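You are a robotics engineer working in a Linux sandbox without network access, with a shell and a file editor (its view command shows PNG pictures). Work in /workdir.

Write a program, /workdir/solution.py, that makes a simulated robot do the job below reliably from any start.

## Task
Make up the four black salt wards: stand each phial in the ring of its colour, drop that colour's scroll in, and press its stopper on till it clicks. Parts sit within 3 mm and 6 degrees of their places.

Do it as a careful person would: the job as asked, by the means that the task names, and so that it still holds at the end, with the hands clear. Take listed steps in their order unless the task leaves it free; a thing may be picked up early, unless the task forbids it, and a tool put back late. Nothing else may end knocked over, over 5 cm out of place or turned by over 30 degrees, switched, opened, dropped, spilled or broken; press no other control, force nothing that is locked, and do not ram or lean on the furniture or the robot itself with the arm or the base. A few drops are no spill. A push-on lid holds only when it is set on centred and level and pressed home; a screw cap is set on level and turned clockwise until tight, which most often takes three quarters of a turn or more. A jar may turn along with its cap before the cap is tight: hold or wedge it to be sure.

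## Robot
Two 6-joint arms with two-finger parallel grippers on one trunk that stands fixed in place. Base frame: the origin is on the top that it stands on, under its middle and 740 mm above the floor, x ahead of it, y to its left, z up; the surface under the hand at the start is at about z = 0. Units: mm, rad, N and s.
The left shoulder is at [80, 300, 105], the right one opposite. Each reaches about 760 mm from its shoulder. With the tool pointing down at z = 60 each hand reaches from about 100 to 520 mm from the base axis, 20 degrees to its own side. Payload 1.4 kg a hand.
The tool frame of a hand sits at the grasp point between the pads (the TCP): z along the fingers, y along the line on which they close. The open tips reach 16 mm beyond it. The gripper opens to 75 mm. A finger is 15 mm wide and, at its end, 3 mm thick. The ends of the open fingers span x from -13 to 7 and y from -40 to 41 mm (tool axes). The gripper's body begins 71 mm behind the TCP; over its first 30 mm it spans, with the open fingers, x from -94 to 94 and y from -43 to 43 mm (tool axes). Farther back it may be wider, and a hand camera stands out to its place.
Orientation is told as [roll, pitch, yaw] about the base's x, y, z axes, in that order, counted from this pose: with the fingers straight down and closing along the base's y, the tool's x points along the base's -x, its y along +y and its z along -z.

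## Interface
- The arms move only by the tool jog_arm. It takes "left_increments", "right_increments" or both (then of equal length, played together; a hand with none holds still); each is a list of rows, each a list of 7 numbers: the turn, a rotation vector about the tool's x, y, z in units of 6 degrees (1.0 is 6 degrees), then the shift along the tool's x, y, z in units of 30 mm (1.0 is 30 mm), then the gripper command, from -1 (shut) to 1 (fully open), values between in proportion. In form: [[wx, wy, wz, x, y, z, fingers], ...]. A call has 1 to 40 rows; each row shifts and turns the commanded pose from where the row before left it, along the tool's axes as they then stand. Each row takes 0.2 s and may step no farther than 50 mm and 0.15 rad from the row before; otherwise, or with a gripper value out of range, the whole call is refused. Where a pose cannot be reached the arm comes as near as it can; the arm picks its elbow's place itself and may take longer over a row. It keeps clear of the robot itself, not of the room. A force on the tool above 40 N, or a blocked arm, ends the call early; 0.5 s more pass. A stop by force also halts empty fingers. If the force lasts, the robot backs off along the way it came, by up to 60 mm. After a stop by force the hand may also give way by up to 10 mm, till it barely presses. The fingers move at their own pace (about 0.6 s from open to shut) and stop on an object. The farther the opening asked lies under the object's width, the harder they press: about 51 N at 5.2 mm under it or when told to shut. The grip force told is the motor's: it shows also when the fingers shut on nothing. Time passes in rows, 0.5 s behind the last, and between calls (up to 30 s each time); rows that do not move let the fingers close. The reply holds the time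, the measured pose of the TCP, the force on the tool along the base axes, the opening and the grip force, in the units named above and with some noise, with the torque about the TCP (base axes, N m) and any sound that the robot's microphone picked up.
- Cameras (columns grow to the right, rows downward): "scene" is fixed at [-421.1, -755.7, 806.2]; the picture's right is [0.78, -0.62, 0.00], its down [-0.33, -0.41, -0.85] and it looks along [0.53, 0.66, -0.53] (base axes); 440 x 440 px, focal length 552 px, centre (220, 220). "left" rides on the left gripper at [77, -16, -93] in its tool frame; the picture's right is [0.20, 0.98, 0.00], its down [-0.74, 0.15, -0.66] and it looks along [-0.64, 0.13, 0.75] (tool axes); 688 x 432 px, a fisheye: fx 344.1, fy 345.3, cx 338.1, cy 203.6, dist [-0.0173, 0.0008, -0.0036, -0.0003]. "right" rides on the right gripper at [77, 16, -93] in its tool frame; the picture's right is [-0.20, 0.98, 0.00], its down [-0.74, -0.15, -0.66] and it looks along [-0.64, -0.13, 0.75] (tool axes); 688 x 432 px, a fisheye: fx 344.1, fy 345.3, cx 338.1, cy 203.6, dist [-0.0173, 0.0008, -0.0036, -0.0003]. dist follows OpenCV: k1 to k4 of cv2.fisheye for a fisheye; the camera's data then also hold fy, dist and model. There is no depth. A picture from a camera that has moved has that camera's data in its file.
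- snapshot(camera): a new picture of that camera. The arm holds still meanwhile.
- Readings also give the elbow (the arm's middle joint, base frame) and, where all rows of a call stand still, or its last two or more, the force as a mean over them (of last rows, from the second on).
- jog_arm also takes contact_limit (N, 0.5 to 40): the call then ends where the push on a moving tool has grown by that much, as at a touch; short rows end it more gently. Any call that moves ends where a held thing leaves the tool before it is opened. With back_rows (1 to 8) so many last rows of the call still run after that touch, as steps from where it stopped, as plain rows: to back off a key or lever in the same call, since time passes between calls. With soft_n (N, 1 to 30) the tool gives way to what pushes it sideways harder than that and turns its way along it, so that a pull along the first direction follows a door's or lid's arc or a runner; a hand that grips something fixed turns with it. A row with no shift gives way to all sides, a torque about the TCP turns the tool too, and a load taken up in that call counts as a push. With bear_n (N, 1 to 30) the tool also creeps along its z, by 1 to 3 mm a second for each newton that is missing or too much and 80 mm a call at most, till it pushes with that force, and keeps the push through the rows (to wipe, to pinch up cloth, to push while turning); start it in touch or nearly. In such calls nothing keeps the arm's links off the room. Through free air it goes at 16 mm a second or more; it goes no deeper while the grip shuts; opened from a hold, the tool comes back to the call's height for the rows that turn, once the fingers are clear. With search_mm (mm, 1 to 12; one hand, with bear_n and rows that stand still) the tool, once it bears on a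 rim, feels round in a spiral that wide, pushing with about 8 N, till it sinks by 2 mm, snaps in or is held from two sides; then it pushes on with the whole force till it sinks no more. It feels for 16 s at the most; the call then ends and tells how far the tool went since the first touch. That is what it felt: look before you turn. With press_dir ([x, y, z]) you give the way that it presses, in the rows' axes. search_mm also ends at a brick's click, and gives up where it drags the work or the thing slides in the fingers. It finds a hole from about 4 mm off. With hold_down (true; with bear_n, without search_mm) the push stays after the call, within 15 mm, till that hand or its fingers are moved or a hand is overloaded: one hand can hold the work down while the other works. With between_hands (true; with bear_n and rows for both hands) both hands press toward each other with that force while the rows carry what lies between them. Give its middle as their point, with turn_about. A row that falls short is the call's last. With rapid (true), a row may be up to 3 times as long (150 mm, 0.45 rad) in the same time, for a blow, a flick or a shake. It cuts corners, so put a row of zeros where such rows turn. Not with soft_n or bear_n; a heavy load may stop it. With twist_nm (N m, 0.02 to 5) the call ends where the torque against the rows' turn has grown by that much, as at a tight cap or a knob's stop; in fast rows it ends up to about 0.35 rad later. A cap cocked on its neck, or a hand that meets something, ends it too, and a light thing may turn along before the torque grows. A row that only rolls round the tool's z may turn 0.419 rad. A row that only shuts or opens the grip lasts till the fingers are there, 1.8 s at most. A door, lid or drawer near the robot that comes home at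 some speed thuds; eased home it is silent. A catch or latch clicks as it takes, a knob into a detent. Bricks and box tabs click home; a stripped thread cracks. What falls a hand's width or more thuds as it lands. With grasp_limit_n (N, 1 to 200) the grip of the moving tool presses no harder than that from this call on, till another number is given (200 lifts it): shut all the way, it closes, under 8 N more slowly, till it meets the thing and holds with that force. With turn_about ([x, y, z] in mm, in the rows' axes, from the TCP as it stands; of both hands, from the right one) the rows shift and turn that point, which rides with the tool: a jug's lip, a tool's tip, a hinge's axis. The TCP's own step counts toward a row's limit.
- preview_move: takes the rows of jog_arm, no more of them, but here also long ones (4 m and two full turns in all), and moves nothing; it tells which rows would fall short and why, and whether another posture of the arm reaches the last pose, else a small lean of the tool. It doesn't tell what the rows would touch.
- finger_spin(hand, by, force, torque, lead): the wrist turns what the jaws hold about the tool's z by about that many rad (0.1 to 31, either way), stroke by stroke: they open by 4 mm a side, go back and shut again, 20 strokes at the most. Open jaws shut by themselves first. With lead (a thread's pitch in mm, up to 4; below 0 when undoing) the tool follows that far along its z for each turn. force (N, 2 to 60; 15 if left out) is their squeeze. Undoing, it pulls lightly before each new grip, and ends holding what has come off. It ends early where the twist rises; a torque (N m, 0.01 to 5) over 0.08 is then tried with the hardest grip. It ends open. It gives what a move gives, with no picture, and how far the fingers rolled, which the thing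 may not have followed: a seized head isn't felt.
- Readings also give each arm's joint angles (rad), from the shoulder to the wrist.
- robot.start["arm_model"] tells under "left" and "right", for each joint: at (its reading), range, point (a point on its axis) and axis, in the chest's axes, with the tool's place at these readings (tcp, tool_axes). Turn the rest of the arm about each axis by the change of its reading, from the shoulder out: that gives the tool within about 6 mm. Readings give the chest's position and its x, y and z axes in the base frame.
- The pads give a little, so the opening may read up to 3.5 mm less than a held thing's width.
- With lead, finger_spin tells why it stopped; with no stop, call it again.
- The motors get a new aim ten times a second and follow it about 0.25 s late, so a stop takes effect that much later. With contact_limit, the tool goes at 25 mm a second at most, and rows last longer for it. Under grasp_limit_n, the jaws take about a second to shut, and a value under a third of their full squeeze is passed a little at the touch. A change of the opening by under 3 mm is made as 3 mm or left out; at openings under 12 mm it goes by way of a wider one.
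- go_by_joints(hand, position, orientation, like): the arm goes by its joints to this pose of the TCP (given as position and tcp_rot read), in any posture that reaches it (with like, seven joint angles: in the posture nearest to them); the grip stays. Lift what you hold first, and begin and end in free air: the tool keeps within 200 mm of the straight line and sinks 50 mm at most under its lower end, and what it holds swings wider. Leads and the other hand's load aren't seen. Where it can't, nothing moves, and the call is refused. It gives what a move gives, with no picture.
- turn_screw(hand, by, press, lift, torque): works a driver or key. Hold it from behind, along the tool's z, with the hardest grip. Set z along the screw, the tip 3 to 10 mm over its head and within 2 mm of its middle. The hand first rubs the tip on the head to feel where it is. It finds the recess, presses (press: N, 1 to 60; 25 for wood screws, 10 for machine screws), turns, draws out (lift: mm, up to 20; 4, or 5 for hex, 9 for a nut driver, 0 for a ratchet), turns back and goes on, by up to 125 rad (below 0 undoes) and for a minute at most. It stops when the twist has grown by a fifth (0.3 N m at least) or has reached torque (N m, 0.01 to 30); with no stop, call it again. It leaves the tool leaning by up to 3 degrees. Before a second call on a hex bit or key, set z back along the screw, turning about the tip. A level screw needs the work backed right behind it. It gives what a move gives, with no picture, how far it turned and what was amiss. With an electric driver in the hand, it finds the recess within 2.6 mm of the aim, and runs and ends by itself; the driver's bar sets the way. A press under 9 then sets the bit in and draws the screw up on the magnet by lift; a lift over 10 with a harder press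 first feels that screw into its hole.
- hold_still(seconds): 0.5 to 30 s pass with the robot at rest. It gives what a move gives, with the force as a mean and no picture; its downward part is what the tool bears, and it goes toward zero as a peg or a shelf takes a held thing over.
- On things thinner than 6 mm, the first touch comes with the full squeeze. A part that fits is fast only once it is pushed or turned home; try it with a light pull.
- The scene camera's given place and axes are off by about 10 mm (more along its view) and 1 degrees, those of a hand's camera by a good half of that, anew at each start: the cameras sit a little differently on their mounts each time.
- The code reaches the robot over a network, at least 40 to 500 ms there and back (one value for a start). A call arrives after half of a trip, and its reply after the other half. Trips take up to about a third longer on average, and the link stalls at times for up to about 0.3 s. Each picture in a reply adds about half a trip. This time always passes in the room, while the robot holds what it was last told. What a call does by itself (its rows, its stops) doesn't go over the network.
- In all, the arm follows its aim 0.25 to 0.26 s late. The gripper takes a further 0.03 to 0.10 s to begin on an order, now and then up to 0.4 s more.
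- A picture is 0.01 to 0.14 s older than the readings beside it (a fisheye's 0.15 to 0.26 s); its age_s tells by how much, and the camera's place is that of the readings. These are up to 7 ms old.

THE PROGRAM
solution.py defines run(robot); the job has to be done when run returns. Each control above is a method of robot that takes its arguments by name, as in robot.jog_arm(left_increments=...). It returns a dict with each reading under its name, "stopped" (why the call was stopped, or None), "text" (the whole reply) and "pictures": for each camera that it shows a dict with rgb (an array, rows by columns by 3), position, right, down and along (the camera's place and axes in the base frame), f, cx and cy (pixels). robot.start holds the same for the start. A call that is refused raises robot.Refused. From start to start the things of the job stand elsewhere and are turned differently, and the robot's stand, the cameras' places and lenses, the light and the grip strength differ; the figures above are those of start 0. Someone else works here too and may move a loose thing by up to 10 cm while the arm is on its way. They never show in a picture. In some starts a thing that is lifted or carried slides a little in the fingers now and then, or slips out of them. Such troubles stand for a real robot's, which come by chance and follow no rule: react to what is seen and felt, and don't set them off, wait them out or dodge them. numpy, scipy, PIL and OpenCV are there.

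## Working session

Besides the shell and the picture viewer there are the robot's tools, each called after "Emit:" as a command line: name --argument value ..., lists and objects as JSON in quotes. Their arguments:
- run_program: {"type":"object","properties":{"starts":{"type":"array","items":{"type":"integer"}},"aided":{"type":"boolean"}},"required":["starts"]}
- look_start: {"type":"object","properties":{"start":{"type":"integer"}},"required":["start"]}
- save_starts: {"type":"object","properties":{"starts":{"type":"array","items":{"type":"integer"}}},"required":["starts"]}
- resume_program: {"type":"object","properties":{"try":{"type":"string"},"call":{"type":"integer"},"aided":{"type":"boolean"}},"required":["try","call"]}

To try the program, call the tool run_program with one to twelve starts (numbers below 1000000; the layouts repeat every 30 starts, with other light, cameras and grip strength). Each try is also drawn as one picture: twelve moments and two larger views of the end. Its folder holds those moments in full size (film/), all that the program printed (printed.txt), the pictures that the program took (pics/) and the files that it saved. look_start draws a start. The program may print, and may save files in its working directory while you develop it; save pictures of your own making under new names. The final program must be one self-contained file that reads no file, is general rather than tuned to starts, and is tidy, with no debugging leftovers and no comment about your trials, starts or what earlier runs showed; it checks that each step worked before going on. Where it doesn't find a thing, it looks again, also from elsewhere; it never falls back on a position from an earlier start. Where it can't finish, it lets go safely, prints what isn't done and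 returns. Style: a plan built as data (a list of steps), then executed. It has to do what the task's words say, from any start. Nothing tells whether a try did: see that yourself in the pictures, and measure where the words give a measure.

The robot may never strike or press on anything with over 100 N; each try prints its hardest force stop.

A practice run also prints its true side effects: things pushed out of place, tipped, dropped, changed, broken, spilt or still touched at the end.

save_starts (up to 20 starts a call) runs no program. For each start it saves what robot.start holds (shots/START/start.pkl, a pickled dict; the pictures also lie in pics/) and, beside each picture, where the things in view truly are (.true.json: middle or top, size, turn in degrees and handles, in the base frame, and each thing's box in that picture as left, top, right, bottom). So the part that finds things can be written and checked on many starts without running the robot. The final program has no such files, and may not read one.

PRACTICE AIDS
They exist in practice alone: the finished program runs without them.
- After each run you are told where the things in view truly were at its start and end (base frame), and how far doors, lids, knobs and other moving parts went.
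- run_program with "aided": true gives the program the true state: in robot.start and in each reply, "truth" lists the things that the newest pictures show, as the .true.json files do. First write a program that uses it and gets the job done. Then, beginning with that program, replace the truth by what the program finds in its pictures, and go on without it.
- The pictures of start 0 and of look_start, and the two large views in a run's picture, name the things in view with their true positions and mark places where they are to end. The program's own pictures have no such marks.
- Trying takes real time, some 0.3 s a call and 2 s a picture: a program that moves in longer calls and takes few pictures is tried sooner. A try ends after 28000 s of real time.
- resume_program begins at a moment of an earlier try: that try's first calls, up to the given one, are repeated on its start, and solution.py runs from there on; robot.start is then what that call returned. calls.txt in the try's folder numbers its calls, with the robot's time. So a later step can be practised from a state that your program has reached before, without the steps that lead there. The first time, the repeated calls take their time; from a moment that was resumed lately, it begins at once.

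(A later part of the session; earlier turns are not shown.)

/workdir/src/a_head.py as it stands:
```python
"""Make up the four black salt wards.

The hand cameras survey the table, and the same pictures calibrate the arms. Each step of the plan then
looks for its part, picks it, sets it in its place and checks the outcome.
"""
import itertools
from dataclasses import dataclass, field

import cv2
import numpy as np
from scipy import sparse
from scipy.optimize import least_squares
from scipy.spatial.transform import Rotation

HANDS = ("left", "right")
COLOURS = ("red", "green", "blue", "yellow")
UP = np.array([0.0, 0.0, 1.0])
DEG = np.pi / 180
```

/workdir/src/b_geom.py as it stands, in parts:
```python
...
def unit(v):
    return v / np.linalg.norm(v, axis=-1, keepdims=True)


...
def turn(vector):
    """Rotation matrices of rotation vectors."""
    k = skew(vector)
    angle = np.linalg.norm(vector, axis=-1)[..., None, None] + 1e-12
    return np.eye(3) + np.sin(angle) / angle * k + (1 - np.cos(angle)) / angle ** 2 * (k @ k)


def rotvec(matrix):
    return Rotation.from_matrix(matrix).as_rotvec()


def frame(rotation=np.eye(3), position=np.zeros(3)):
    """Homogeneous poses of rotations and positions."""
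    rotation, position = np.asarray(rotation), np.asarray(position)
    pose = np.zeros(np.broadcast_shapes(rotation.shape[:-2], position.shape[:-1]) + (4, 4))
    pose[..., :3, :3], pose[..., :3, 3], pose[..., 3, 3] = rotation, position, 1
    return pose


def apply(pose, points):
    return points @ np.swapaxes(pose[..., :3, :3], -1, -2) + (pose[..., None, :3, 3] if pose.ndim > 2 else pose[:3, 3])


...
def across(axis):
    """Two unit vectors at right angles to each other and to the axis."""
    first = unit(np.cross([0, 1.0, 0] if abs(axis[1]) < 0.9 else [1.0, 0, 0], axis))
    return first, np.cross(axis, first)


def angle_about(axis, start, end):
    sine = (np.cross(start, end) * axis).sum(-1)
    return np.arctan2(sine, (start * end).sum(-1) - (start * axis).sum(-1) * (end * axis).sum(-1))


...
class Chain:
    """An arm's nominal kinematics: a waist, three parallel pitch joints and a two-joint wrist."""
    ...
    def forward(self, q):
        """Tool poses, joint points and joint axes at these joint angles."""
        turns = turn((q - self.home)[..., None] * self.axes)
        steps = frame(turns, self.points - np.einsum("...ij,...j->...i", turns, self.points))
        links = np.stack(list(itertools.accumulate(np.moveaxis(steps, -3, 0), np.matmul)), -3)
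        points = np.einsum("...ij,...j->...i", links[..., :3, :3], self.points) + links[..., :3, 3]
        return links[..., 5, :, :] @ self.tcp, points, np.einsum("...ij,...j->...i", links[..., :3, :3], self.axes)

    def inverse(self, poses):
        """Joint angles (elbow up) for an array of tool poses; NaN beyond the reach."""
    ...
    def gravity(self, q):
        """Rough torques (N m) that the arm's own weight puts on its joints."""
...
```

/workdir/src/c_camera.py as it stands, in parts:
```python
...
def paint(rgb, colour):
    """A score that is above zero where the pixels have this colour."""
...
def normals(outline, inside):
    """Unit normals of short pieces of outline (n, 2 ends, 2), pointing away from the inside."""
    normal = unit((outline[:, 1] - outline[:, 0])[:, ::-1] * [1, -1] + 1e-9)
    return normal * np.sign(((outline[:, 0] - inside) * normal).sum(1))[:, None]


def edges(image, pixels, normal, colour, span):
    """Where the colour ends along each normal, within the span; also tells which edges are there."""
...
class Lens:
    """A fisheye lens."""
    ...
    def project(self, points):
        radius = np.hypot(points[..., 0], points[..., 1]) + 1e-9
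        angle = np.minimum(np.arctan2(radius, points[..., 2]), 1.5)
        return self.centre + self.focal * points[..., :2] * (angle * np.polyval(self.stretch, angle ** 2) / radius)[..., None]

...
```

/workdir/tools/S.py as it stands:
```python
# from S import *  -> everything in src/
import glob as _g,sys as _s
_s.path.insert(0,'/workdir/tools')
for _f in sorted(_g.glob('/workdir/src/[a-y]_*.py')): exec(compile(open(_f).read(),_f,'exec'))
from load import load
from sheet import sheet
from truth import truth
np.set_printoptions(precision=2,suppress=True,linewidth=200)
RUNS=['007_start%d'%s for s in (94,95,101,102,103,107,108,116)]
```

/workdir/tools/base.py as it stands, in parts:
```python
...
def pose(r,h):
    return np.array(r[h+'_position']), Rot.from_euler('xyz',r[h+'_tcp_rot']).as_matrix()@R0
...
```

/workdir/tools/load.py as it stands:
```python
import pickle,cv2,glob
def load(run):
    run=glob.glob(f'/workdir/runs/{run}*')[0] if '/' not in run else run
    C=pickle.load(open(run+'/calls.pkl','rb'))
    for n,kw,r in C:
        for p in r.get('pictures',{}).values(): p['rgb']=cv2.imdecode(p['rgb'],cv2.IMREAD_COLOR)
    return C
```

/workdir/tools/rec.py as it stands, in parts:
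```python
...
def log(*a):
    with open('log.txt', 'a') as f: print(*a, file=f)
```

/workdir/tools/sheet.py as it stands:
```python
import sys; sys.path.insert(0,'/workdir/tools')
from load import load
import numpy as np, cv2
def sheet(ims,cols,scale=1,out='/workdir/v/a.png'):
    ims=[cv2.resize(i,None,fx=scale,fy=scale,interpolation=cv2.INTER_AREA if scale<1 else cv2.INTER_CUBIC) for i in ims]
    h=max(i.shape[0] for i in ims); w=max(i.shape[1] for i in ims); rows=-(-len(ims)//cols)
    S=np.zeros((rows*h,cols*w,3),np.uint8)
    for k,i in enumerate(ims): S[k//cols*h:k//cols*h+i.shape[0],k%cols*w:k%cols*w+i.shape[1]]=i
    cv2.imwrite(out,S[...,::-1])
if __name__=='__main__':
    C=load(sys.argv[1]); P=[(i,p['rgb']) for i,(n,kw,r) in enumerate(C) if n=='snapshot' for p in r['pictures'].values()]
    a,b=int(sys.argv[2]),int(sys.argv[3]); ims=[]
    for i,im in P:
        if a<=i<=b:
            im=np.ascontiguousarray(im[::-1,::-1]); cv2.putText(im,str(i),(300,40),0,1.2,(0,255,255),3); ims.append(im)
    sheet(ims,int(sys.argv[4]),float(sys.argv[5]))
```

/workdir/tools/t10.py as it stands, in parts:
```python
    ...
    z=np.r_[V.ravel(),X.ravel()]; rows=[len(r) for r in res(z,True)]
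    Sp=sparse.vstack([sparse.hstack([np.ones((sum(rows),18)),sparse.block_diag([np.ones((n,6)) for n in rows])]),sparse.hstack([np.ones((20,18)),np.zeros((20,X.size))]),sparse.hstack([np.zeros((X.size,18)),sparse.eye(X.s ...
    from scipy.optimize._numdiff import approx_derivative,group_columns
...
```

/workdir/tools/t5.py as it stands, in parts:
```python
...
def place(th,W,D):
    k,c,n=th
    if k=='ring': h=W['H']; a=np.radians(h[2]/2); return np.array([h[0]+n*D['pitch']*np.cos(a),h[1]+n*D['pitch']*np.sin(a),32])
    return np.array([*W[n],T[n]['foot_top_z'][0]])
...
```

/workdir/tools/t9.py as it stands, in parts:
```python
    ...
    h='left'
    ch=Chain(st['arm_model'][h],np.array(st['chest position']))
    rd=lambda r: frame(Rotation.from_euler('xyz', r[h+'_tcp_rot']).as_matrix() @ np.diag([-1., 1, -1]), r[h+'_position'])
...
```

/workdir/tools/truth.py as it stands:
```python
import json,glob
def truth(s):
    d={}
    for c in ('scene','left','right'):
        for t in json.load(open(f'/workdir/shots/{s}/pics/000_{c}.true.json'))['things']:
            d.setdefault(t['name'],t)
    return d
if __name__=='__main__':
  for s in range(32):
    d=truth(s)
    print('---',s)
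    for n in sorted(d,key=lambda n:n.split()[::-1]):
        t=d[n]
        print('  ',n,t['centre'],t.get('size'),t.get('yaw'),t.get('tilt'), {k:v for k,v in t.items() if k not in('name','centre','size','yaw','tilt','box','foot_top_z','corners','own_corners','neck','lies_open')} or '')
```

```bash
cd /workdir && sed -i 's/sparse.hstack(\[np.ones((20,18)),np.zeros((20,X.size))\])/sparse.csr_matrix(np.c_[np.ones((20,18)),np.zeros((20,X.size))])/; s/ims=\[(np.float32(e\[.reply.\]\[.pictures.\]\[h\]\[.rgb.\]),e\[.state.\]\[h+._gripper_width.\]) for e in L if e\[.cam.\]==h and/ims=[(np.float32(e["reply"]["pictures"][h]["rgb"]),e["state"][h+"_gripper_width"]) for e in L if e["cam"]==h=="right" and/' tools/t10.py && time python3 tools/t10.py | tail -n +2
```

```text
[-3.11  1.01  4.64  0.    0.    0.  ] [4.86 3.77 5.56 0.   0.   0.  ]
10 mad 0.181 [np.float64(1.0), np.float64(0.99), np.float64(1.0), np.float64(1.0), np.float64(1.0), np.float64(1.0), np.float64(0.99), np.float64(1.0), np.float64(1.0), np.float64(1.0), np.float64(1.0), np.float64(1.0), np.float64(1.0), np.float64(1.0), np.float64(1.0), np.float64(1.0)]
8 mad 0.153 [np.float64(1.0), np.float64(1.0), np.float64(1.0), np.float64(1.0), np.float64(1.0), np.float64(1.0), np.float64(0.96), np.float64(1.0), np.float64(1.0), np.float64(1.0), np.float64(1.0), np.float64(1.0), np.float64(1.0), np.float64(1.0), np.float64(1.0), np.float64(1.0)]
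5 mad 0.141 [np.float64(1.0), np.float64(1.0), np.float64(1.0), np.float64(1.0), np.float64(1.0), np.float64(1.0), np.float64(0.94), np.float64(1.0), np.float64(1.0), np.float64(1.0), np.float64(1.0), np.float64(1.0), np.float64(1.0), np.float64(1.0), np.float64(1.0), np.float64(1.0)]
3 mad 0.13 [np.float64(1.0), np.float64(1.0), np.float64(1.0), np.float64(1.0), np.float64(1.0), np.float64(1.0), np.float64(0.92), np.float64(1.0), np.float64(1.0), np.float64(1.0), np.float64(1.0), np.float64(1.0), np.float64(1.0), np.float64(1.0), np.float64(1.0), np.float64(1.0)]
2 mad 0.113 [np.float64(1.0), np.float64(1.0), np.float64(1.0), np.float64(1.0), np.float64(1.0), np.float64(1.0), np.float64(0.92), np.float64(1.0), np.float64(1.0), np.float64(1.0), np.float64(1.0), np.float64(1.0), np.float64(1.0), np.float64(1.0), np.float64(1.0), np.float64(1.0)]
2 mad 0.116 [np.float64(1.0), np.float64(1.0), np.float64(1.0), np.float64(1.0), np.float64(1.0), np.float64(1.0), np.float64(0.92), np.float64(1.0), np.float64(1.0), np.float64(1.0), np.float64(1.0), np.float64(1.0), np.float64(1.0), np.float64(1.0), np.float64(1.0), np.float64(1.0)]
[[-30.8    1.07 -15.  ]
 [ -3.37  -0.07  15.48]
 [  8.11   0.21  15.91]
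 [  8.41   2.78  15.92]
 [  8.43   7.57 -11.32]
 [  8.34  17.54 -35.  ]]
left [ 1.37 -0.68  1.85 -0.23  0.12  0.2 ] [5.04 3.81 5.52 0.57 0.47 0.52]
right [ 3.34  2.5   0.24 -0.07  0.05 -0.12] [4.89 2.83 5.97 0.48 0.57 0.56]
[[ 0.68 -2.14  8.91  0.35  0.27 -0.73]
 [-0.56  2.68  0.58  0.3   1.6  -0.82]
 [-6.25  3.85  9.62 -1.05 -0.09  0.48]
 [-5.18  5.28  6.44  0.07  0.09 -0.65]
 [-8.82  0.68 12.12 -0.74  0.91  0.6 ]
 [ 9.53  3.62 -2.48 -0.4  -0.75 -0.07]
 [ 6.37 -1.68  3.63 -0.47  0.22  0.77]
 [-1.44  2.83  3.09  0.54  0.01 -0.24]
 [ 9.24  1.85  0.9   0.37  0.65 -0.68]
 [ 1.9  -0.92 -2.97  0.09  0.17  0.03]
 [ 8.89  5.26 -4.99 -0.02 -0.68 -0.44]
 [ 0.94  3.14 -1.15  0.57  0.22  0.28]
 [-1.92 -1.14  5.55  0.07  0.89  0.04]
 [ 7.9  -3.5   5.12  0.11  1.21 -1.46]
 [ 0.4  -3.81  6.2  -0.78  0.01  0.28]
 [ 1.39  0.13 -3.19 -0.97  0.13 -0.4 ]]
[[ 8.05 -3.31 -3.12  0.09 -0.45  0.39]
 [ 7.8   3.6   0.71 -0.61  1.07  0.1 ]] [[ 0.35  0.78  1.35 -0.35  0.79 -1.  ]
 [ 7.84  3.52  0.73 -0.74  1.04  0.11]]
[np.float64(0.08), np.float64(0.09), np.float64(0.1), np.float64(0.09), np.float64(0.1), np.float64(0.13), np.float64(0.09), np.float64(0.09), np.float64(0.09), np.float64(0.11), np.float64(0.1), np.float64(0.1), np.float64(0.12), np.float64(0.09), np.float64(0.09), np.float64(0.1), np.float64(0.09), np.float64(0.17)]
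real	0m17.375s
user	0m15.981s
sys	0m0.958s
```

```bash
cd /workdir
python3 - <<'E'
import sys; sys.path.insert(0,'tools')
from S import *
ims=[]
for run in RUNS:
    C=load(run); s=int(run.split('start')[1])%30; T=truth(s)
    for n,kw,r in C:
        for t in r.get('truth',[]): T.setdefault(t['name'],t)
    for name,t in T.items():
        if ('stopper' in name or 'scroll' in name) and 'board' not in name and t['tilt']:
            c=[]
            for n,kw,r in C:
                if n!='snapshot': continue
                p=r['pictures'][kw['camera']]; cp=frame(np.stack([p['right'],p['down'],p['along']],1),p['position'])
                X=apply(np.linalg.inv(cp),np.array(t['centre'])); u=Lens(p).project(X)
                if not(30<u[0]<650 and 20<u[1]<400): continue
                m=np.uint8(paint(p['rgb'],name.split()[0])>0); k,lab,st,cen=cv2.connectedComponentsWithStats(m)
                b=[(st[i,4],cen[i]) for i in range(1,k) if np.linalg.norm(cen[i]-u)<50 and st[i,4]>80]
                if b: a,cc=max(b,key=lambda b:b[0]); c.append((np.linalg.norm(X),cv2.getRectSubPix(p['rgb'],(64,64),tuple(cc))[::-1,::-1]))
            c.sort(key=lambda c:c[0])
            for d,im in c[:3]:
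                im=cv2.resize(im,None,fx=3,fy=3,interpolation=cv2.INTER_CUBIC); cv2.putText(im,f"{s} T{t['tilt']}",(2,16),0,.6,(0,0,0),2); ims.append(im)
sheet(ims,8,1)
E
```

```text
(no output)
```

View /workdir/v/a.png

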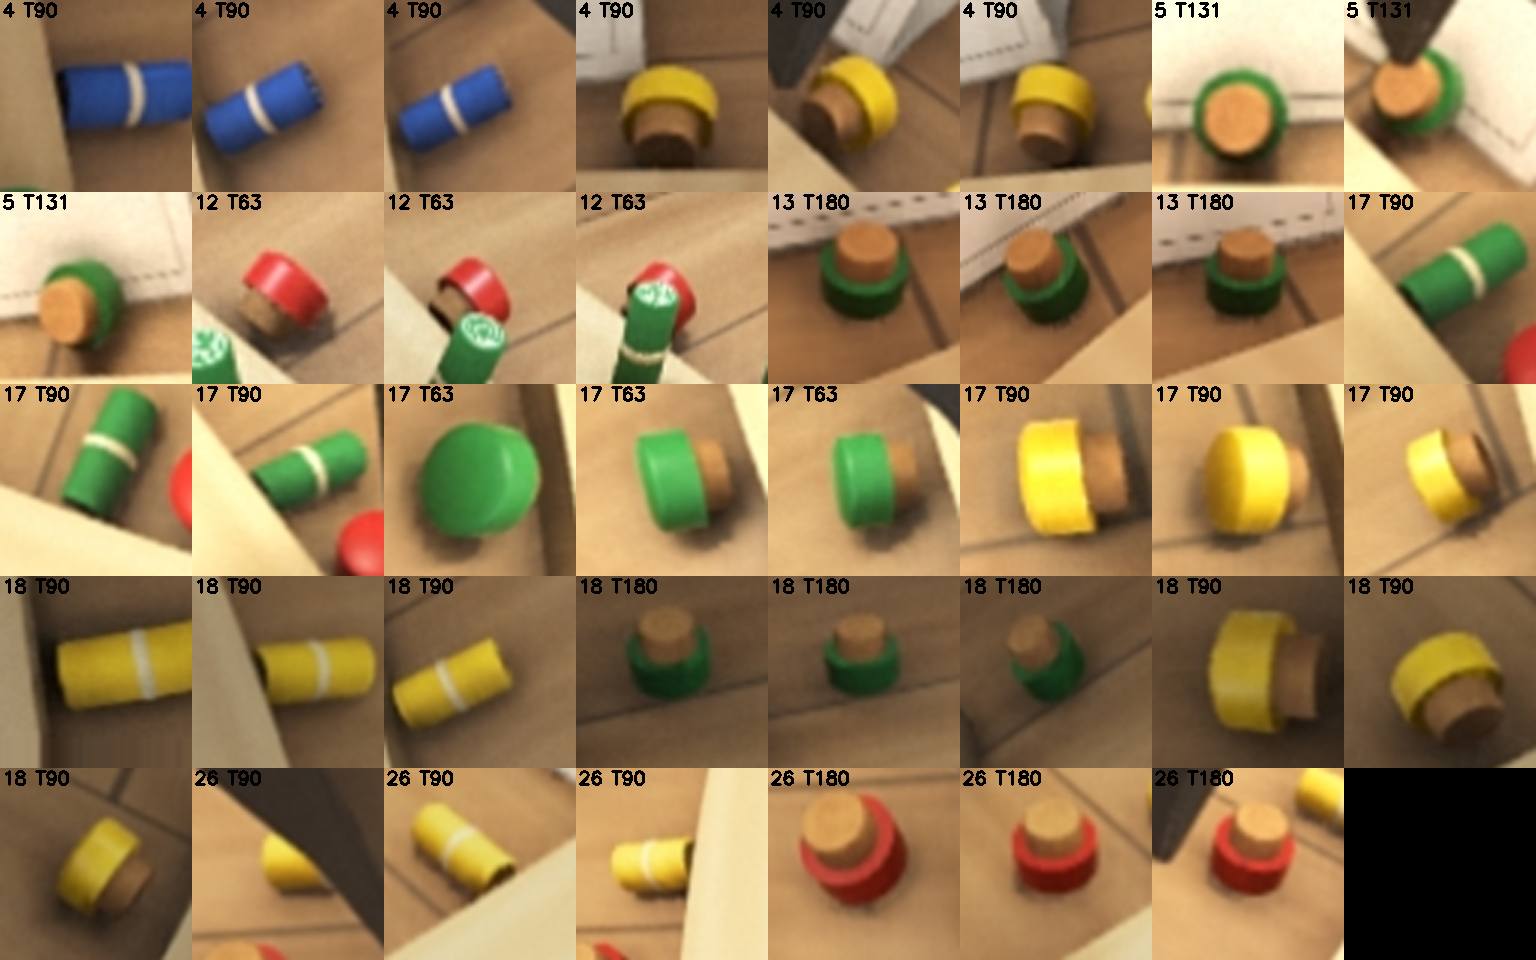

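```bash
cd /workdir && python3 - <<'E'
import re
s=open('src/b_geom.py').read()
s=s.replace('''    first = unit(np.cross([0, 1.0, 0] if abs(axis[1]) < 0.9 else [1.0, 0, 0], axis))
    return first, np.cross(axis, first)
''','''    x, y, z = axis
    p, q, r = (z, 0, -x) if abs(y) < 0.9 else (0, -z, y)
    return np.array([[p, q, r], [y * r - z * q, z * p - x * r, x * q - y * p]]) / (p * p + q * q + r * r) ** 0.5
''')
s=s.replace('''def angle_about''','''def bearing(angle):
    return np.stack([np.cos(angle), np.sin(angle), np.zeros_like(angle)], -1)


def angle_about''')
open('src/b_geom.py','w').write(s)
E
cat > src/d_things.py <<'E'
# ---------------------------------------------------------------- the parts

@dataclass
class Patch:
    """A coloured convex piece of a round part, as (radius, height) pairs; its core hides some of it."""
    profile: list
    core: list = None
    white: bool = False


BODIES = {
    "ring": [(21.8, 0)],
    "phial": [(12.6, -50), (12.6, 50)],
    "scroll": [(7.6, -17.2), (7.6, 17.2)],
    "stopper": [(8.5, -14), (13.2, -6), (13.2, 6), (9, 8.2), (4, 9)],
}
PATCHES = {
    "ring": [Patch([(21.8, 0)], [(14.4, 0.01)])],
    "phial": [Patch([(12.54, -16.4), (12.54, 4)], [(12.54, 4.01)]),
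              Patch([(12.72, 46), (12.72, 50)], [(10.3, 50.01)], white=True)],
    "scroll": [Patch([(7.54, -17.2), (7.54, 17.2)])],
    "stopper": [Patch(BODIES["stopper"][1:], [(9.7, -6.01), (8.5, -14)])],
}
HOLDER = np.array([224.0, 68, 32])
BOARDS = {"phial": np.array([240.0, 290, 18]), "stopper": np.array([150.0, 290, 18])}
BOARD_TOP, BOARD_SEAT, HOLDER_SEAT = 18.0, 4.0, 6.0
FLOORS = {"ring": [HOLDER[2]], "phial": [BOARD_SEAT], "scroll": [0, BOARD_TOP], "stopper": [0, BOARD_TOP]}
TILTS = {"ring": [], "phial": [], "scroll": [90], "stopper": [63, 90, 131, 180]}
CIRCLE = bearing(np.arange(40) * 2 * np.pi / 40)[:, :2]

# One finger in the tool frame, y counted from its pad: the edges that the hand camera sees, and its bulk.
FINGER_OUTLINE = np.array([[-32.1, 1, -15], [-4.7, 0, 15.6], [7, 0.1, 16], [7, 2.8, 16], [7, 7.6, -11.3], [7, 17.5, -35]])
FINGER_BULK = np.vstack([FINGER_OUTLINE[1:4], [[7, 29, -60], [7, 0, -60], [-72, 0, -60], [-72, 20, -60]]])


def rest_height(kind, axis):
    """How far a part's centre lies above its lowest point."""
    return max(radius * max(1 - axis[2] ** 2, 0) ** 0.5 - height * axis[2] for radius, height in BODIES[kind])


def outline(eye, centre, axis, profile):
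    """The corners of a round convex body's outline as seen from the eye."""
    circle = CIRCLE @ across(axis)
    points = np.concatenate([centre + height * axis + radius * circle for radius, height in profile])
    look, rays = unit(centre - eye), points - eye
    flat = rays @ across(look).T / (rays @ look)[:, None]
    return points[cv2.convexHull(np.float32(flat * 1000), returnPoints=False)[:, 0]]


def subdivide(line, counts):
    """Evenly spread points on each piece of a polyline, each with a second point just behind it."""
    counts = np.maximum(np.asarray(counts, int), 1)
    piece = np.repeat(np.arange(len(counts)), counts)
    share = (np.arange(len(piece)) - (np.cumsum(counts) - counts)[piece] + 0.5) / counts[piece]
    return line[piece, None] + (share[:, None] + [0, 0.01])[..., None] * (line[piece + 1] - line[piece])[:, None]


class Thing:
    """A part in one resting place: its centre and axis, and what was assumed about them beforehand."""

    def __init__(self, kind, colour, centre, axis=UP, spread=None):
        self.kind, self.colour = kind, colour
        self.state = self.expected = np.r_[centre, axis]
        level = [0.4, 0.01, 0.01, 0.01] if abs(axis[2]) > 0.99 else [1, 0.15, 0.15, 0.06]
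        self.spread = np.array([20, 20, *level] if spread is None else spread, float)

    @classmethod
    def resting(cls, kind, colour, place, floor, axis=UP):
        return cls(kind, colour, [place[0], place[1], floor + rest_height(kind, axis)], axis)

    def __str__(self):
        return f"{self.colour} {self.kind}"

    @property
    def centre(self):
        return self.state[:3]

    @property
    def axis(self):
        return unit(self.state[3:])

    @property
    def upright(self):
        return self.axis[2] > np.cos(12 * DEG)

    def carried(self, motion):
        return Thing(self.kind, self.colour, apply(motion, self.centre), motion[:3, :3] @ self.axis, self.spread)

    def silhouette(self, eye):
        profile = BODIES[self.kind] if self.kind != "phial" else [(12.7, -22), (12.7, 50)]
        return outline(eye, self.centre, self.axis, profile)

    def shapes(self, eye, patch):
        """The outline of a patch and, if it lies in front, that of its core."""
        shapes = [outline(eye, self.centre, self.axis, patch.profile)]
        if patch.core:
            height = patch.core[0][1]
            if ((eye - self.centre) @ self.axis - height) * (height - np.mean([h for _, h in patch.profile])) > 0:
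                shapes.append(outline(eye, self.centre, self.axis, patch.core))
        return shapes
E
cat > src/e_view.py <<'E'
# ---------------------------------------------------------------- seeing parts in one picture

def fill(canvas, pixels, value):
    cv2.fillConvexPoly(canvas, np.int32(np.round(pixels * 16)), value, cv2.LINE_8, 4)


def sample(image, pixels):
    """The image at these pixels, and zero outside it."""
    column, row = np.moveaxis(np.int32(np.round(pixels)), -1, 0)
    inside = (column >= 0) & (column < image.shape[1]) & (row >= 0) & (row < image.shape[0])
    return image[row * inside, column * inside] * inside


@dataclass
class Sighting:
    """A part's centre and axis in a camera's frame; the weight turns a misfit into standard deviations."""
    view: "View"
    thing: Thing
    state: np.ndarray
    weight: np.ndarray
    misfit: float = 0.0


class View:
    """A hand camera's picture and the arm's state when it was taken."""

    def __init__(self, picture, arm):
        self.image, self.lens, self.arm = picture["rgb"], Lens(picture), arm
        self.q, self.ways, self.width = arm.q, arm.ways, arm.width
        self.slack = np.zeros(6)
        self.pose = arm.true_tool(self.q, self.ways) @ arm.mount
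        self.masks = {}

    @property
    def eye(self):
        return self.pose[:3, 3]

    def pixels(self, points):
        return self.lens.project((points - self.eye) @ self.pose[:3, :3])

    def rays(self, pixels):
        return self.lens.rays(pixels) @ self.pose[:3, :3].T

    def mask(self, colour):
        if colour not in self.masks:
            smooth = cv2.GaussianBlur(self.image, (0, 0), 0.7)
            self.masks[colour] = (paint(smooth, colour) > 0) & (smooth.max(-1) > 24)
        return self.masks[colour]

    def blobs(self, colour):
        """The middles and areas of the patches of this colour."""
        joined = cv2.morphologyEx(np.uint8(self.mask(colour)), cv2.MORPH_CLOSE, np.ones((7, 7), np.uint8))
        _, _, stats, middles = cv2.connectedComponentsWithStats(joined)
        return [(middle, area) for middle, area in zip(middles[1:], stats[1:, 4]) if area > 90]

    def clear(self, thing=None, others=(), sides=(1, -1)):
        """The pixels that neither the gripper nor the parts in front of the thing cover."""
        canvas = np.zeros(self.image.shape[:2], np.uint8)
        cv2.circle(canvas, np.int32(self.lens.centre), 335, 1, -1)
        for shape in self.arm.shadows(self.lens, self.width, sides):
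            fill(canvas, shape, 0)
        for other in others:
            nearer = np.linalg.norm(other.centre - self.eye) < np.linalg.norm(thing.centre - self.eye)
            if nearer and other.kind != "ring" and (other.centre - self.eye) @ self.pose[:3, 2] > 40:
                fill(canvas, self.pixels(other.silhouette(self.eye)), 0)
        return cv2.erode(canvas, np.ones((5, 5), np.uint8))

    def render(self, thing, patch, margin=8):
        """The pixels round a patch, and which of them it should colour."""
        shapes = [self.pixels(shape) for shape in thing.shapes(self.eye, patch)]
        corner = np.floor(shapes[0].min(0)) - margin
        width, height = np.int32(np.minimum(shapes[0].max(0) + margin - corner, 400))
        canvas = np.zeros((height, width), np.uint8)
        for shape, value in zip(shapes, (1, 0)):
            fill(canvas, shape - corner, value)
        return corner + np.stack(np.meshgrid(np.arange(width), np.arange(height)), -1), canvas > 0

    def overlap(self, thing, clear):
        """How well the thing's colour matches the picture, what share of it is in view, and how far off it seems."""
        if unit(thing.centre - self.eye) @ self.pose[:3, 2] < 0.5:
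            return 0.0, 0.0, np.zeros(3)
        pixels, drawn = self.render(thing, PATCHES[thing.kind][0])
        open_to_view = sample(clear, pixels) > 0
        shown, seen = drawn & open_to_view, sample(self.mask(thing.colour), pixels) & open_to_view
        share = shown.sum() / max(drawn.sum(), 1)
        if not shown.any() or not seen.any():
            return 0.0, share, np.zeros(3)
        rays = self.rays(np.array([pixels[seen].mean(0), pixels[shown].mean(0)]))
        spots = rays / np.minimum(rays[:, 2:], -0.1) * (thing.centre[2] - self.eye[2])
        return (shown & seen).sum() / (shown | seen).sum(), share, spots[0] - spots[1]

    def contour(self, thing, patch, clear):
        """Points on a patch's visible outline, their pixels and the normals there."""
        around, drawn = self.render(thing, patch)
        found = []
        for shape, sign in zip(thing.shapes(self.eye, patch), (1, -1)):
            line = np.vstack([shape, shape[:1]])
            lengths = np.linalg.norm(np.diff(self.pixels(line), axis=0), axis=1)
            pieces = subdivide(line, lengths / 2.5)
            ends = self.pixels(pieces)
            points, pixels = pieces[:, 0], ends[:, 0]
            normal = sign * normals(ends, pixels.mean(0))
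            keep = sample(drawn, pixels - normal - around[0, 0]) & ~sample(drawn, pixels + 2 * normal - around[0, 0])
            keep &= (sample(clear, pixels + 2 * normal) & sample(clear, pixels - 2 * normal)) > 0
            if sign < 0:
                sideways = across(thing.axis)
                keep &= unit((points - thing.centre) @ sideways.T) @ unit(sideways @ (self.eye - thing.centre)) > 0.3
            found.append(np.column_stack([points, pixels, normal])[keep])
        return np.split(np.vstack(found), [3, 5], 1)

    def measure(self, thing, clear, spans=(6, 3, 2), doubt=(3, 3, 3, 0.05, 0.05)):
        """Fit the thing's outline to the picture's edges; None if they aren't there."""
        fit, moved = thing, np.zeros(5)
        sideways = across(thing.axis)
        for span in spans:
            rows, gaps, wanted = [], [], 0
            for number, patch in enumerate(PATCHES[thing.kind]):
                points, pixels, normal = self.contour(fit, patch, clear)
                if len(points) < 8:
                    continue
                ends, found = edges(self.image, pixels, normal, "white" if patch.white else thing.colour, span)
                slope = np.column_stack([((self.pixels(points + step) - pixels) * normal).sum(1) for step in np.eye(3) / 10]) * 10
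                tilt = ((points - fit.centre) @ fit.axis)[:, None] * (slope @ sideways.T)
                tilt -= (points - fit.centre) @ sideways.T * (slope @ fit.axis)[:, None]
                rows.append(np.column_stack([slope, tilt, np.tile(np.eye(2)[number], (len(points), 1))])[found])
                gaps.append(((ends - pixels) * normal).sum(1)[found])
                wanted += len(points)
            if sum(map(len, gaps)) < max(14, 0.35 * wanted):
                return None
            rows, gaps = np.vstack(rows), np.concatenate(gaps)
            prior, step = np.r_[doubt, 0.25, 0.25] ** -2.0, np.zeros(7)
            for scale in np.geomspace(span, span / 4, 5):
                weights = 1 / (1 + ((gaps - rows @ step) / scale) ** 2) ** 2 / 0.5 ** 2
                information, pull = rows.T * weights @ rows, rows.T @ (weights * gaps)
                step = np.linalg.solve(information + np.diag(prior), pull - prior * np.r_[moved, 0, 0])
            moved += step[:5]
            last, fit = fit, Thing(thing.kind, thing.colour, fit.centre + step[:3], unit(fit.axis + step[3:5] @ sideways))
        if (abs(gaps - rows @ step) < 0.7).sum() < max(14, 0.45 * wanted):
            return None
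        covariance = np.linalg.inv(information + np.diag(np.array([40, 40, 40, 0.6, 0.6, 0.25, 0.25]) ** -2))
        step = covariance @ pull
        whiten = np.linalg.inv(np.linalg.cholesky(covariance[:5, :5] + np.diag([0.1, 0.1, 0.1, 0.005, 0.005]) ** 2))
        axes = self.pose[:3, :3]
        state = np.r_[(last.centre + step[:3] - self.eye) @ axes, (last.axis + step[3:5] @ sideways) @ axes]
        return Sighting(self, thing, state, np.hstack([whiten[:, :3] @ axes, whiten[:, 3:] @ sideways @ axes]))
E
```

```text
(no output)
```

```bash
cd /workdir && cat > src/f_model.py <<'E'
# ---------------------------------------------------------------- where an arm truly is

class ArmModel:
    """An arm's readings, and the errors that lie between them and the true pose of its tool."""

    # Rows: joint offsets, sag per N m, play, and shift and turn of the base and of the tool.
    DOUBT = np.array([[2, 2, 2, 4, 2, 2], [0.01, 0.15, 0.2, 1, 0.5, 0.1], [0.15, 0.05, 0.05, 0.1, 0.1, 0.1],
                      [20, 20, 20, 0.5, 0.5, 0.5], [1, 1, 1, 0.4, 0.4, 0.4]])
    DOUBT = DOUBT * np.where((np.arange(5)[:, None] > 2) & (np.arange(6) < 3), 1, DEG)
    SLACK = np.array([0.1, 0.06, 0.06, 0.1, 0.1, 0.15]) * DEG

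    def __init__(self, hand, start):
        self.hand = hand
        self.chain = Chain(start["arm_model"][hand], np.array(start["chest position"]))
        self.errors = np.zeros((5, 6))
        self.q, self.ways = self.chain.home, np.zeros(6)
        self.note(start)
        self.told_mount = self.mount = np.linalg.inv(self.reading) @ self.camera_reading(start["pictures"][hand])

    @staticmethod
    def camera_reading(picture):
        axes = np.column_stack([picture["right"], picture["down"], picture["along"]])
        return frame(turn(rotvec(axes)), picture["position"])

    def note(self, reply):
        """Take in the readings of a reply."""
        axes = Rotation.from_euler("xyz", reply[f"{self.hand}_tcp_rot"]).as_matrix() * [-1, 1, -1]
        self.reading = frame(axes, reply[f"{self.hand}_position"])
        self.width = reply[f"{self.hand}_gripper_width"]
        q = self.chain.inverse(self.reading[None])[0]
        q = q if np.isfinite(q).all() else np.array(reply[f"{self.hand}_joint angles"])[self.chain.used]
        self.q, self.ways = q, np.clip(self.ways + (q - self.q) / (0.15 * DEG), -1, 1)

    def true_tool(self, q, ways, slack=0, errors=None, torques=None):
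        offset, sag, play, base, tool = self.errors if errors is None else errors
        torques = self.chain.gravity(q) if torques is None else torques
        poses = self.chain.forward(q + offset + sag * torques + play * ways + slack)[0]
        tilt = turn(base[3:])
        return frame(tilt, base[:3] + self.chain.base - tilt @ self.chain.base) @ poses @ frame(turn(tool[3:]), tool[:3])

    def joints_for(self, poses, ways=0, slack=0):
        """The joint readings at which the tool truly has these poses; NaN beyond the reach."""
        offset, sag, play, base, tool = self.errors
        tilt = turn(base[3:])
        before = np.linalg.inv(frame(tilt, base[:3] + self.chain.base - tilt @ self.chain.base))
        q = self.chain.inverse(before @ poses @ np.linalg.inv(frame(turn(tool[3:]), tool[:3])))
        q = q - offset - play * ways - slack
        return q - sag * self.chain.gravity(q - sag * self.chain.gravity(q))

    def shadows(self, lens, width, sides):
        """The outlines of the fingers and of their rail in this hand's pictures."""
        bodies = [(FINGER_BULK + [0, width / 2, 0]) * [1, side, 1] for side in sides]
        bodies += [np.array([[x, y, -50] for x in (-94, 7) for y in (-60, 60)] + [[7, -60, -75], [7, 60, -75]])]
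        camera = np.linalg.inv(self.mount)
        return [cv2.convexHull(np.float32(lens.project(apply(camera, body))))[:, 0] for body in bodies]

    def find_fingers(self, views):
        """Correct the camera's mount, so that the open fingers fall where these pictures show them."""
        image, lens = np.mean([np.float32(view.image) for view in views], 0), views[0].lens
        image *= 170 / np.median(image.max(-1))
        pieces = subdivide(FINGER_OUTLINE, [24, 6, 2, 14, 14]) + [0, views[0].width / 2, 0]
        pieces = np.stack([pieces, pieces * [1, -1, 1]])

        def mount(change):
            return frame(turn(change[3:]) @ self.told_mount[:3, :3], self.told_mount[:3, 3] + change[:3])

        def seen(change, points=pieces[:, :, 0].reshape(-1, 3)):
            return lens.project(apply(np.linalg.inv(mount(change)), points))

        normal = np.vstack([normals(ends, ends[:, 0].mean(0)) for ends in seen(np.zeros(6), pieces)])
        shifts = np.array(list(itertools.product(np.arange(-20, 21, 2.0), repeat=3)))
        trials = seen(np.zeros(6), pieces[:, :, 0].reshape(-1, 3) - shifts[:, None])
        level = np.log(cv2.GaussianBlur(image.max(-1), (0, 0), 2) + 6)
        contrast = np.clip(sample(level, trials + 4 * normal) - sample(level, trials - 4 * normal), -0.5, 0.7)
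        change = np.r_[shifts[contrast.mean(1).argmax()], 0, 0, 0]
        doubt = np.array([6, 6, 6, 0.4 * DEG, 0.4 * DEG, 0.4 * DEG])
        for span in (7, 3, 2):
            ends, found = edges(image, seen(change), normal, "dark", span)
            change = least_squares(lambda c: np.r_[((seen(c) - ends) * normal).sum(1)[found] / 0.5, c / doubt],
                                   change, loss="soft_l1", x_scale=doubt).x
        self.mount = mount(change)
        return (abs(((seen(change) - ends) * normal).sum(1))[found] < 0.6).sum() > 0.6 * len(found)


def adjust(arms, sightings, rounds=2, tolerance=4.0):
    """Fit the arms' errors, each picture's slack and the parts' poses to all sightings at once."""
    views = list(dict.fromkeys(s.view for s in sightings))
    things = list(dict.fromkeys(s.thing for s in sightings))
    in_view = np.array([views.index(s.view) for s in sightings])
    of_thing = np.array([things.index(s.thing) for s in sightings])
    of_arm = np.array([arms.index(view.arm) for view in views])
    states, weights = np.array([s.state for s in sightings]), np.array([s.weight for s in sightings])
    q, ways = np.array([view.q for view in views]), np.array([view.ways for view in views])
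    torques = np.array([view.arm.chain.gravity(view.q) for view in views])

    def cameras(errors, slack):
        poses = np.empty((len(views), 4, 4))
        for number, arm in enumerate(arms):
            own = of_arm == number
            poses[own] = arm.true_tool(q[own], ways[own], slack[own], errors[number].reshape(5, 6), torques[own]) @ arm.mount
        return poses

    def misfits(errors, slack, parts):
        poses, part = cameras(errors, slack)[in_view], parts[of_thing]
        local = np.stack([part[:, :3] - poses[:, :3, 3], unit(part[:, 3:])], 1) @ poses[:, :3, :3]
        return np.einsum("nij,nj->ni", weights, local.reshape(-1, 6) - states)

    blocks = [np.array([arm.errors.ravel() for arm in arms]), np.array([view.slack for view in views]),
              np.array([thing.state for thing in things])]
    starts = np.cumsum([0] + [block.size for block in blocks])
    expected = np.r_[np.zeros(starts[2]), np.ravel([thing.expected for thing in things])]
    prior = np.r_[np.tile(ArmModel.DOUBT.ravel(), len(arms)), np.tile(ArmModel.SLACK, len(views)),
                  np.ravel([thing.spread for thing in things])] ** -2
    columns = np.hstack([start + owner[:, None] * block.shape[1] + np.arange(block.shape[1])
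                         for start, owner, block in zip(starts, (of_arm[in_view], in_view, of_thing), blocks)])
    for _ in range(rounds):
        misfit = misfits(*blocks)
        slopes = np.stack([misfits(*blocks[:k], block + 1e-5 * nudge, *blocks[k + 1:]) - misfit
                           for k, block in enumerate(blocks) for nudge in np.eye(block.shape[1])], -1) * 1e5
        trust = 1 / np.sqrt(1 + (misfit ** 2).sum(1, keepdims=True) / tolerance ** 2)
        jacobian = sparse.csr_matrix(((slopes * trust[..., None]).ravel(), np.repeat(columns, 5, 0).ravel(),
                                      np.arange(misfit.size + 1) * columns.shape[1]), (misfit.size, starts[3]))
        pull = jacobian.T @ (misfit * trust).ravel() + prior * (np.concatenate(blocks, None) - expected)
        step = np.linalg.solve((jacobian.T @ jacobian).toarray() + np.diag(prior), pull)
        blocks = [block - step[start:start + block.size].reshape(block.shape) for start, block in zip(starts, blocks)]
    for arm, errors in zip(arms, blocks[0]):
        arm.errors = errors.reshape(5, 6)
    for view, slack, pose in zip(views, blocks[1], cameras(*blocks[:2])):
        view.slack, view.pose = slack, pose
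    for thing, state in zip(things, blocks[2]):
        thing.state = state
    for sighting, misfit in zip(sightings, misfits(*blocks)):
        sighting.misfit = np.linalg.norm(misfit)
E
cat > src/g_world.py <<'E'
# ---------------------------------------------------------------- what lies on the table

def postures(kind):
    """The axes with which a part of this kind can lie at rest, other than upright."""
    turns = np.arange(0, np.pi if kind == "scroll" else 2 * np.pi, 20 * DEG)
    return [np.cos(tilt * DEG) * UP + np.sin(tilt * DEG) * way
            for tilt in TILTS[kind] for way in bearing(turns if tilt < 180 else turns[:1])]


def on_ray(view, pixel, kind, colour, floor):
    """An upright part on this floor whose colour shows at this pixel; None if that is off the table."""
    ray = view.rays(pixel)
    height = floor + rest_height(kind, UP) + np.mean([h for _, h in PATCHES[kind][0].profile])
    reach = (height - view.eye[2]) / min(ray[2], -1e-3)
    return Thing.resting(kind, colour, view.eye + reach * ray, floor) if 0 < reach < 520 else None


class World:
    """The parts' poses, kept up to date from every picture."""

    def __init__(self, arms):
        self.arms = arms
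        self.things = {}
        self.views, self.sightings = [], []

    def others(self, thing):
        return [other for key, other in self.things.items() if key != (thing.kind, thing.colour)]

    def rough_sightings(self, view):
        """Upright parts that one picture shows by their shape alone, before the arms are calibrated."""
        clear = view.clear()
        for colour in COLOURS:
            for pixel, area in view.blobs(colour):
                guesses = []
                for kind in BODIES:
                    floor = np.mean(FLOORS[kind])
                    thing = on_ray(view, pixel, kind, colour, floor)
                    if thing is None or view.overlap(thing, clear)[1] < 0.9:
                        continue
                    scale = np.sqrt(view.render(thing, PATCHES[kind][0])[1].sum() / area)
                    if 0.85 < scale < 1.25:
                        thing.state = np.r_[view.eye + (thing.centre - view.eye) * scale, UP]
                        thing.state[:3] += view.overlap(thing, clear)[2]
                        guesses.append((view.overlap(thing, clear)[0], thing))
                score, thing = max(guesses, key=lambda guess: guess[0], default=(0, None))
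                sighting = view.measure(thing, clear, (4, 3, 2), (8, 8, 8, 0.06, 0.06)) if score > 0.7 else None
                if sighting:
                    yield sighting

    def calibrate(self):
        """A first fit of the arms' errors, from parts that several pictures agree on."""
        rough, agreed = [s for view in self.views for s in self.rough_sightings(view)], []
        for kind, colour in itertools.product(BODIES, COLOURS):
            same = [s for s in rough if (s.thing.kind, s.thing.colour) == (kind, colour)]
            groups = [[t for t in same if np.linalg.norm(t.thing.centre - s.thing.centre) < 45] for s in same]
            group = max(groups, key=len, default=[])
            if len(group) > 1:
                thing = Thing.resting(kind, colour, np.median([s.thing.centre for s in group], 0), np.mean(FLOORS[kind]))
                thing.spread[2] += np.ptp(FLOORS[kind])
                agreed += [replace(s, thing=thing) for s in group]
        for tolerance in (60, 20, 8, 4) if agreed else ():
            adjust(self.arms, agreed, 2, tolerance)
        for view in self.views:
            view.pose = view.arm.true_tool(view.q, view.ways, view.slack) @ view.arm.mount
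        return agreed
E
sed -i 's/from dataclasses import dataclass, field/from dataclasses import dataclass, replace/' src/a_head.py
cat > tools/replay.py <<'E'
from S import *
import time
def alltruth(C,s):
    T={}
    for n,kw,r in C:
        for t in r.get('truth',[]): T.setdefault(t['name'],t)
    for k,t in truth(s%30).items(): T.setdefault(k,t)
    return T
def replay(run,upto=10**9):
    C=load(run); st=C[0][2]; arms=[ArmModel(h,st) for h in HANDS]; W=World(arms)
    for n,kw,r in C[1:upto]:
        if n=='snapshot':
            a=arms[HANDS.index(kw['camera'])]; W.views.append(View(r['pictures'][a.hand],a))
        else:
            for a in arms: a.note(r)
    ok=[a.find_fingers([v for v in W.views if v.arm is a]) for a in arms]
    if not all(ok): print('FINGERS',ok)
    for v in W.views: v.pose=v.arm.true_tool(v.q,v.ways)@v.arm.mount
    return W,alltruth(C,int(run.split('start')[1])),C
def show(a): return (a.errors/np.where((np.arange(5)[:, None] > 2) & (np.arange(6) < 3), 1, DEG))
E
cat > tools/t11.py <<'E'
from replay import *
for run in RUNS:
    W,T,C=replay(run); t=time.time(); S=W.calibrate()
    print(run,'%.1fs'%(time.time()-t),len(S),[sum(s.view.arm is a for s in S) for a in W.arms],'misfit',np.percentile([s.misfit for s in S],[50,90,100]),'views',len({s.view for s in S}))
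    for th in dict.fromkeys(s.thing for s in S):
        t=T.get(str(th))
        if t: print('   ',th,(th.centre-t['centre']).round(1),sum(s.thing is th for s in S),t['tilt'] or '',end=';')
    print()
    for a in W.arms: print(a.hand,show(a).ravel().round(1))
E
python3 tools/t11.py
```

```text
007_start94 2.4s 56 [30, 26] misfit [1.04 2.66 5.44] views 21
    red phial [ 1.5  6.2 -0.2] 6 ;    green phial [0.5 5.5 0.1] 2 ;    blue phial [ 1.2  4.9 -0. ] 5 ;    yellow phial [0.5 5.1 0.2] 4 ;    red scroll [3.4 2.4 0.2] 7 ;    green scroll [4.1 2.4 0.6] 7 ;    red stopper [4.5 1.6 4. ] 6 ;    green stopper [4.7 1.6 4.2] 7 ;    blue stopper [4.  2.4 3.9] 3 ;
left [-0.5  0.7 -0.4  1.  -0.6 -1.3  0.  -0.   0.   0.5  0.1  0.  -0.1 -0.   0.  -0.  -0.  -0.   6.7  2.4 -0.6 -0.2 -0.6  0.   0.1  0.3 -0.  -0.  -0.3  0. ]
right [ 0.4  0.2 -0.3  3.5  0.3  1.5  0.   0.   0.   0.5 -0.   0.  -0.1 -0.  -0.  -0.   0.  -0.  20.1  0.1  0.9 -0.1 -0.2  0.  -0.5  0.6 -0.1  0.1  0.1 -0. ]
007_start95 2.4s 48 [25, 23] misfit [ 2.22  9.99 21.67] views 19
    red phial [  22.  -660.6   -1.5] 2 ;    green phial [ 8.9  7.3 -0. ] 2 ;    blue phial [ 7.8  7.9 -0.1] 4 ;    yellow phial [ 8.6  8.7 -0.4] 4 ;    red scroll [4.5 0.1 4.7] 5 ;    yellow scroll [ 6.7 -0.4  4.8] 3 ;    red stopper [ 2.   0.4 21.8] 6 ;    green stopper [-115.6  615.6   13.4] 2 131;    blue stopper [ 5.9 -1.7 13.1] 3 ;    yellow stopper [ 6.6 -1.2 17.2] 4 ;
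left [  1.    0.7  -2.6   1.7   1.3   0.8   0.   -0.2  -0.2   0.6  -0.1  -0.   -0.1  -0.1   0.    0.1  -0.1  -0.    2.7  10.1 -12.5  -0.8   0.1  -0.1   1.2  -0.8  -0.4  -0.3  -0.8   0.1]
right [ 0.8 -0.4 -0.7  1.9  0.  -0.8  0.   0.1 -0.   0.7 -0.   0.  -0.1 -0.   0.   0.  -0.  -0.1 15.3 -4.7  5.8 -1.8 -1.6  0.1 -0.7  0.5 -0.   0.5  0.  -0.1]
007_start101 2.4s 53 [28, 25] misfit [1.58 2.59 8.53] views 19
    red phial [-1.1  3.6 -0.3] 5 ;    green phial [-1.6  3.4  0.1] 4 ;    blue phial [-0.4  1.7  0.3] 4 ;    red scroll [ 4.5 -2.7 -0.7] 5 ;    blue scroll [10.  -0.7 -3.3] 2 ;    yellow scroll [ 8.8 -3.3 -5.9] 3 ;    red stopper [ 8.  -0.1 -0.9] 8 ;    green stopper [ 8.6 -1.2 -0.1] 7 ;    blue stopper [ 6.1 -4.   2.2] 6 ;    yellow stopper [ 8.5 -3.4  1.1] 5 ;
left [ -0.8   0.7   0.5  -3.3   0.6  -1.6   0.    0.    0.    0.4  -0.   -0.   -0.1   0.    0.   -0.   -0.    0.  -10.4  -4.    8.7   0.1  -0.4   0.    0.3   0.4  -0.    0.1  -0.3   0. ]
right [ 0.6  0.6 -0.  -0.9  0.3  4.   0.  -0.  -0.   0.5  0.   0.  -0.1  0.   0.  -0.  -0.  -0.   5.4 -8.6  3.4 -0.2 -0.2  0.  -0.2  0.6 -0.1  0.  -0.3  0.1]
007_start102 2.4s 56 [17, 39] misfit [ 1.64  7.55 16.85] views 20
    red phial [14.7 -1.5 -0.2] 6 ;    green phial [15.  -1.5  0.1] 5 ;    blue phial [14.6 -1.8  0.1] 5 ;    yellow phial [14.1 -1.7  0.1] 2 ;    red scroll [13.3 -5.1 -0.6] 3 ;    green scroll [17.9 -9.  -5.7] 5 ;    blue scroll [17.6 -6.2 -5.7] 4 ;    yellow scroll [18.5 -8.7 -9.1] 6 ;    red stopper [115.7 216.9  39.7] 4 63;    green stopper [17.3 -9.9 -3.2] 4 ;    blue stopper [379.7 188.9  40.7] 4 ;    yellow stopper [269.2  54.9  39.9] 3 ;
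left [-0.8  1.   0.  -0.4 -3.4  2.5  0.   0.   0.   0.4  0.   0.  -0.1  0.  -0.  -0.  -0.  -0.  14.3  5.4  0.6  0.3 -1.3  0.1 -0.4 -0.2 -0.2  0.  -0.3 -0.1]
right [ 0.3  1.1 -0.2 -4.3  0.9 -0.6  0.  -0.  -0.1  0.2 -0.1  0.  -0.1  0.   0.  -0.   0.   0.  -5.  -2.4  0.6  0.4 -0.3  0.  -0.4 -0.3 -0.2  0.4  0.1  0. ]
007_start103 2.4s 66 [20, 46] misfit [1.49 5.89 7.68] views 21
    red phial [11.8 -8.8  0.1] 7 ;    green phial [10.4 -9.1 -0.1] 7 ;    blue phial [ 11.  -10.1  -0.2] 4 ;    yellow phial [ 10.1 -10.1   0. ] 4 ;    red scroll [ 16.5 -11.4  -2.8] 3 ;    yellow scroll [16.  -8.7 -1.1] 8 ;    red stopper [ 17.4 -10.6   1.5] 6 ;    green stopper [69.7 62.1 46.4] 4 180;    blue stopper [401.1 149.4  46.7] 3 ;    yellow stopper [ 16.8 -10.8   0.9] 5 ;
left [-0.  -0.2  0.2  5.  -0.5  4.5  0.  -0.   0.1  0.1  0.4 -0.  -0.2 -0.  -0.  -0.  -0.2  0.  30.3 -3.1 -2.9 -0.1 -0.1  0.  -0.7  0.1 -0.4 -0.  -0.2 -0.2]
right [ 1.4  0.1 -0.2  1.2  2.9 -1.   0.   0.   0.1  0.4  0.1 -0.  -0.1 -0.   0.  -0.   0.1 -0.  21.8 -9.3 -0.7  0.2 -0.5  0.1 -0.   0.2  0.2 -0.  -0.  -0.1]
007_start107 2.3s 48 [18, 30] misfit [ 3.05  7.7  11.32] views 19
    red phial [13.2 -0.1  0.1] 6 ;    green phial [11.4 -1.1 -0.1] 5 ;    blue phial [12.8 -2.3  0.2] 3 ;    yellow scroll [ 23.6 -11.1 -10. ] 5 ;    red stopper [ 22.6 -14.5  -6.2] 3 ;    green stopper [208.4 106.4  39.1] 5 63;    blue stopper [423.5 179.   39. ] 3 ;    yellow stopper [138.3  78.7  38.3] 6 90;
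left [-1.   0.4 -0.2  1.  -0.7  0.9  0.   0.   0.1  0.4 -0.  -0.  -0.1 -0.  -0.   0.  -0.  -0.  16.3 -4.2 -0.8 -0.2 -0.7  0.1 -0.4  0.1  0.  -0.  -0.1 -0. ]
right [  0.6   1.    1.1   0.4  -0.6  -2.3   0.   -0.    0.2   0.3  -0.    0.   -0.1   0.    0.    0.    0.   -0.   30.  -10.2   9.4   0.5   0.    0.    0.8   0.2   0.4   0.1  -0.2  -0.1]
007_start108 2.5s 70 [39, 31] misfit [ 1.72  5.62 21.67] views 20
    red phial [ 0.9  8.3 -0.3] 7 ;    green phial [-1.7  6.7 -0.1] 2 ;    blue phial [0.6 5.  0.1] 5 ;    yellow phial [-1.8  3.2  0.3] 4 ;    red scroll [13.7  1.  -1. ] 5 ;    green scroll [20.5  3.8 -2.9] 6 ;    blue scroll [17.   4.8 -1.8] 5 ;    yellow scroll [ 14.5 211.5   5.9] 2 90;    red stopper [15.4  3.7  1.7] 11 ;    green stopper [ 31.5 409.2  33.1] 2 180;    blue stopper [13.2 -2.   3.1] 6 ;    yellow stopper [12.6  7.2  1.3] 3 90;
left [-1.7  0.4  0.3  0.9 -1.6 -2.   0.   0.   0.   0.6  0.   0.  -0.1  0.  -0.   0.  -0.  -0.1  9.2 -0.7  1.3 -0.1 -0.6  0.1 -0.2  0.5  0.4  0.2 -0.2  0. ]
right [ 1.3  1.6 -1.2 -2.6  0.1  1.4  0.  -0.  -0.   0.4 -0.   0.  -0.1  0.   0.  -0.  -0.  -0.1  3.  -9.1  4.   0.  -0.6  0.1  0.4  0.6  0.2  0.6 -0.  -0. ]
007_start116 2.5s 63 [37, 26] misfit [1.5  4.5  6.81] views 20
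    red phial [5.2 1.7 0.3] 4 ;    green phial [5.4 1.5 0. ] 3 ;    blue phial [5.6 1.5 0.2] 5 ;    yellow phial [ 4.9  1.3 -0.1] 4 ;    red scroll [ 5.8 -3.3  0.2] 7 ;    green scroll [ 7.7 -4.9 -1. ] 3 ;    blue scroll [ 7.4 -3.6 -0.8] 2 ;    red stopper [ 41.  387.8  23.6] 2 180;    green stopper [ 7.4 -6.3  2.1] 6 ;    blue stopper [ 5.5 -4.4  4.2] 6 ;    yellow stopper [ 7.3 -6.8  1.7] 5 ;
left [ 0.1  1.3  0.6  0.3  0.2  1.3  0.   0.  -0.   0.5  0.  -0.  -0.1  0.   0.  -0.  -0.   0.  12.3  1.5  2.4 -0.5 -1.5 -0.  -0.1  0.2 -0.2  0.1 -0.1 -0.1]
right [-0.2  1.1 -0.8  1.2 -0.1  1.   0.  -0.   0.   0.3 -0.   0.  -0.1  0.   0.  -0.1 -0.  -0.  10.4 -6.6  3.6 -0.1 -0.3 -0.   0.1  0.6  0.1  0.1 -0.3 -0. ]
```

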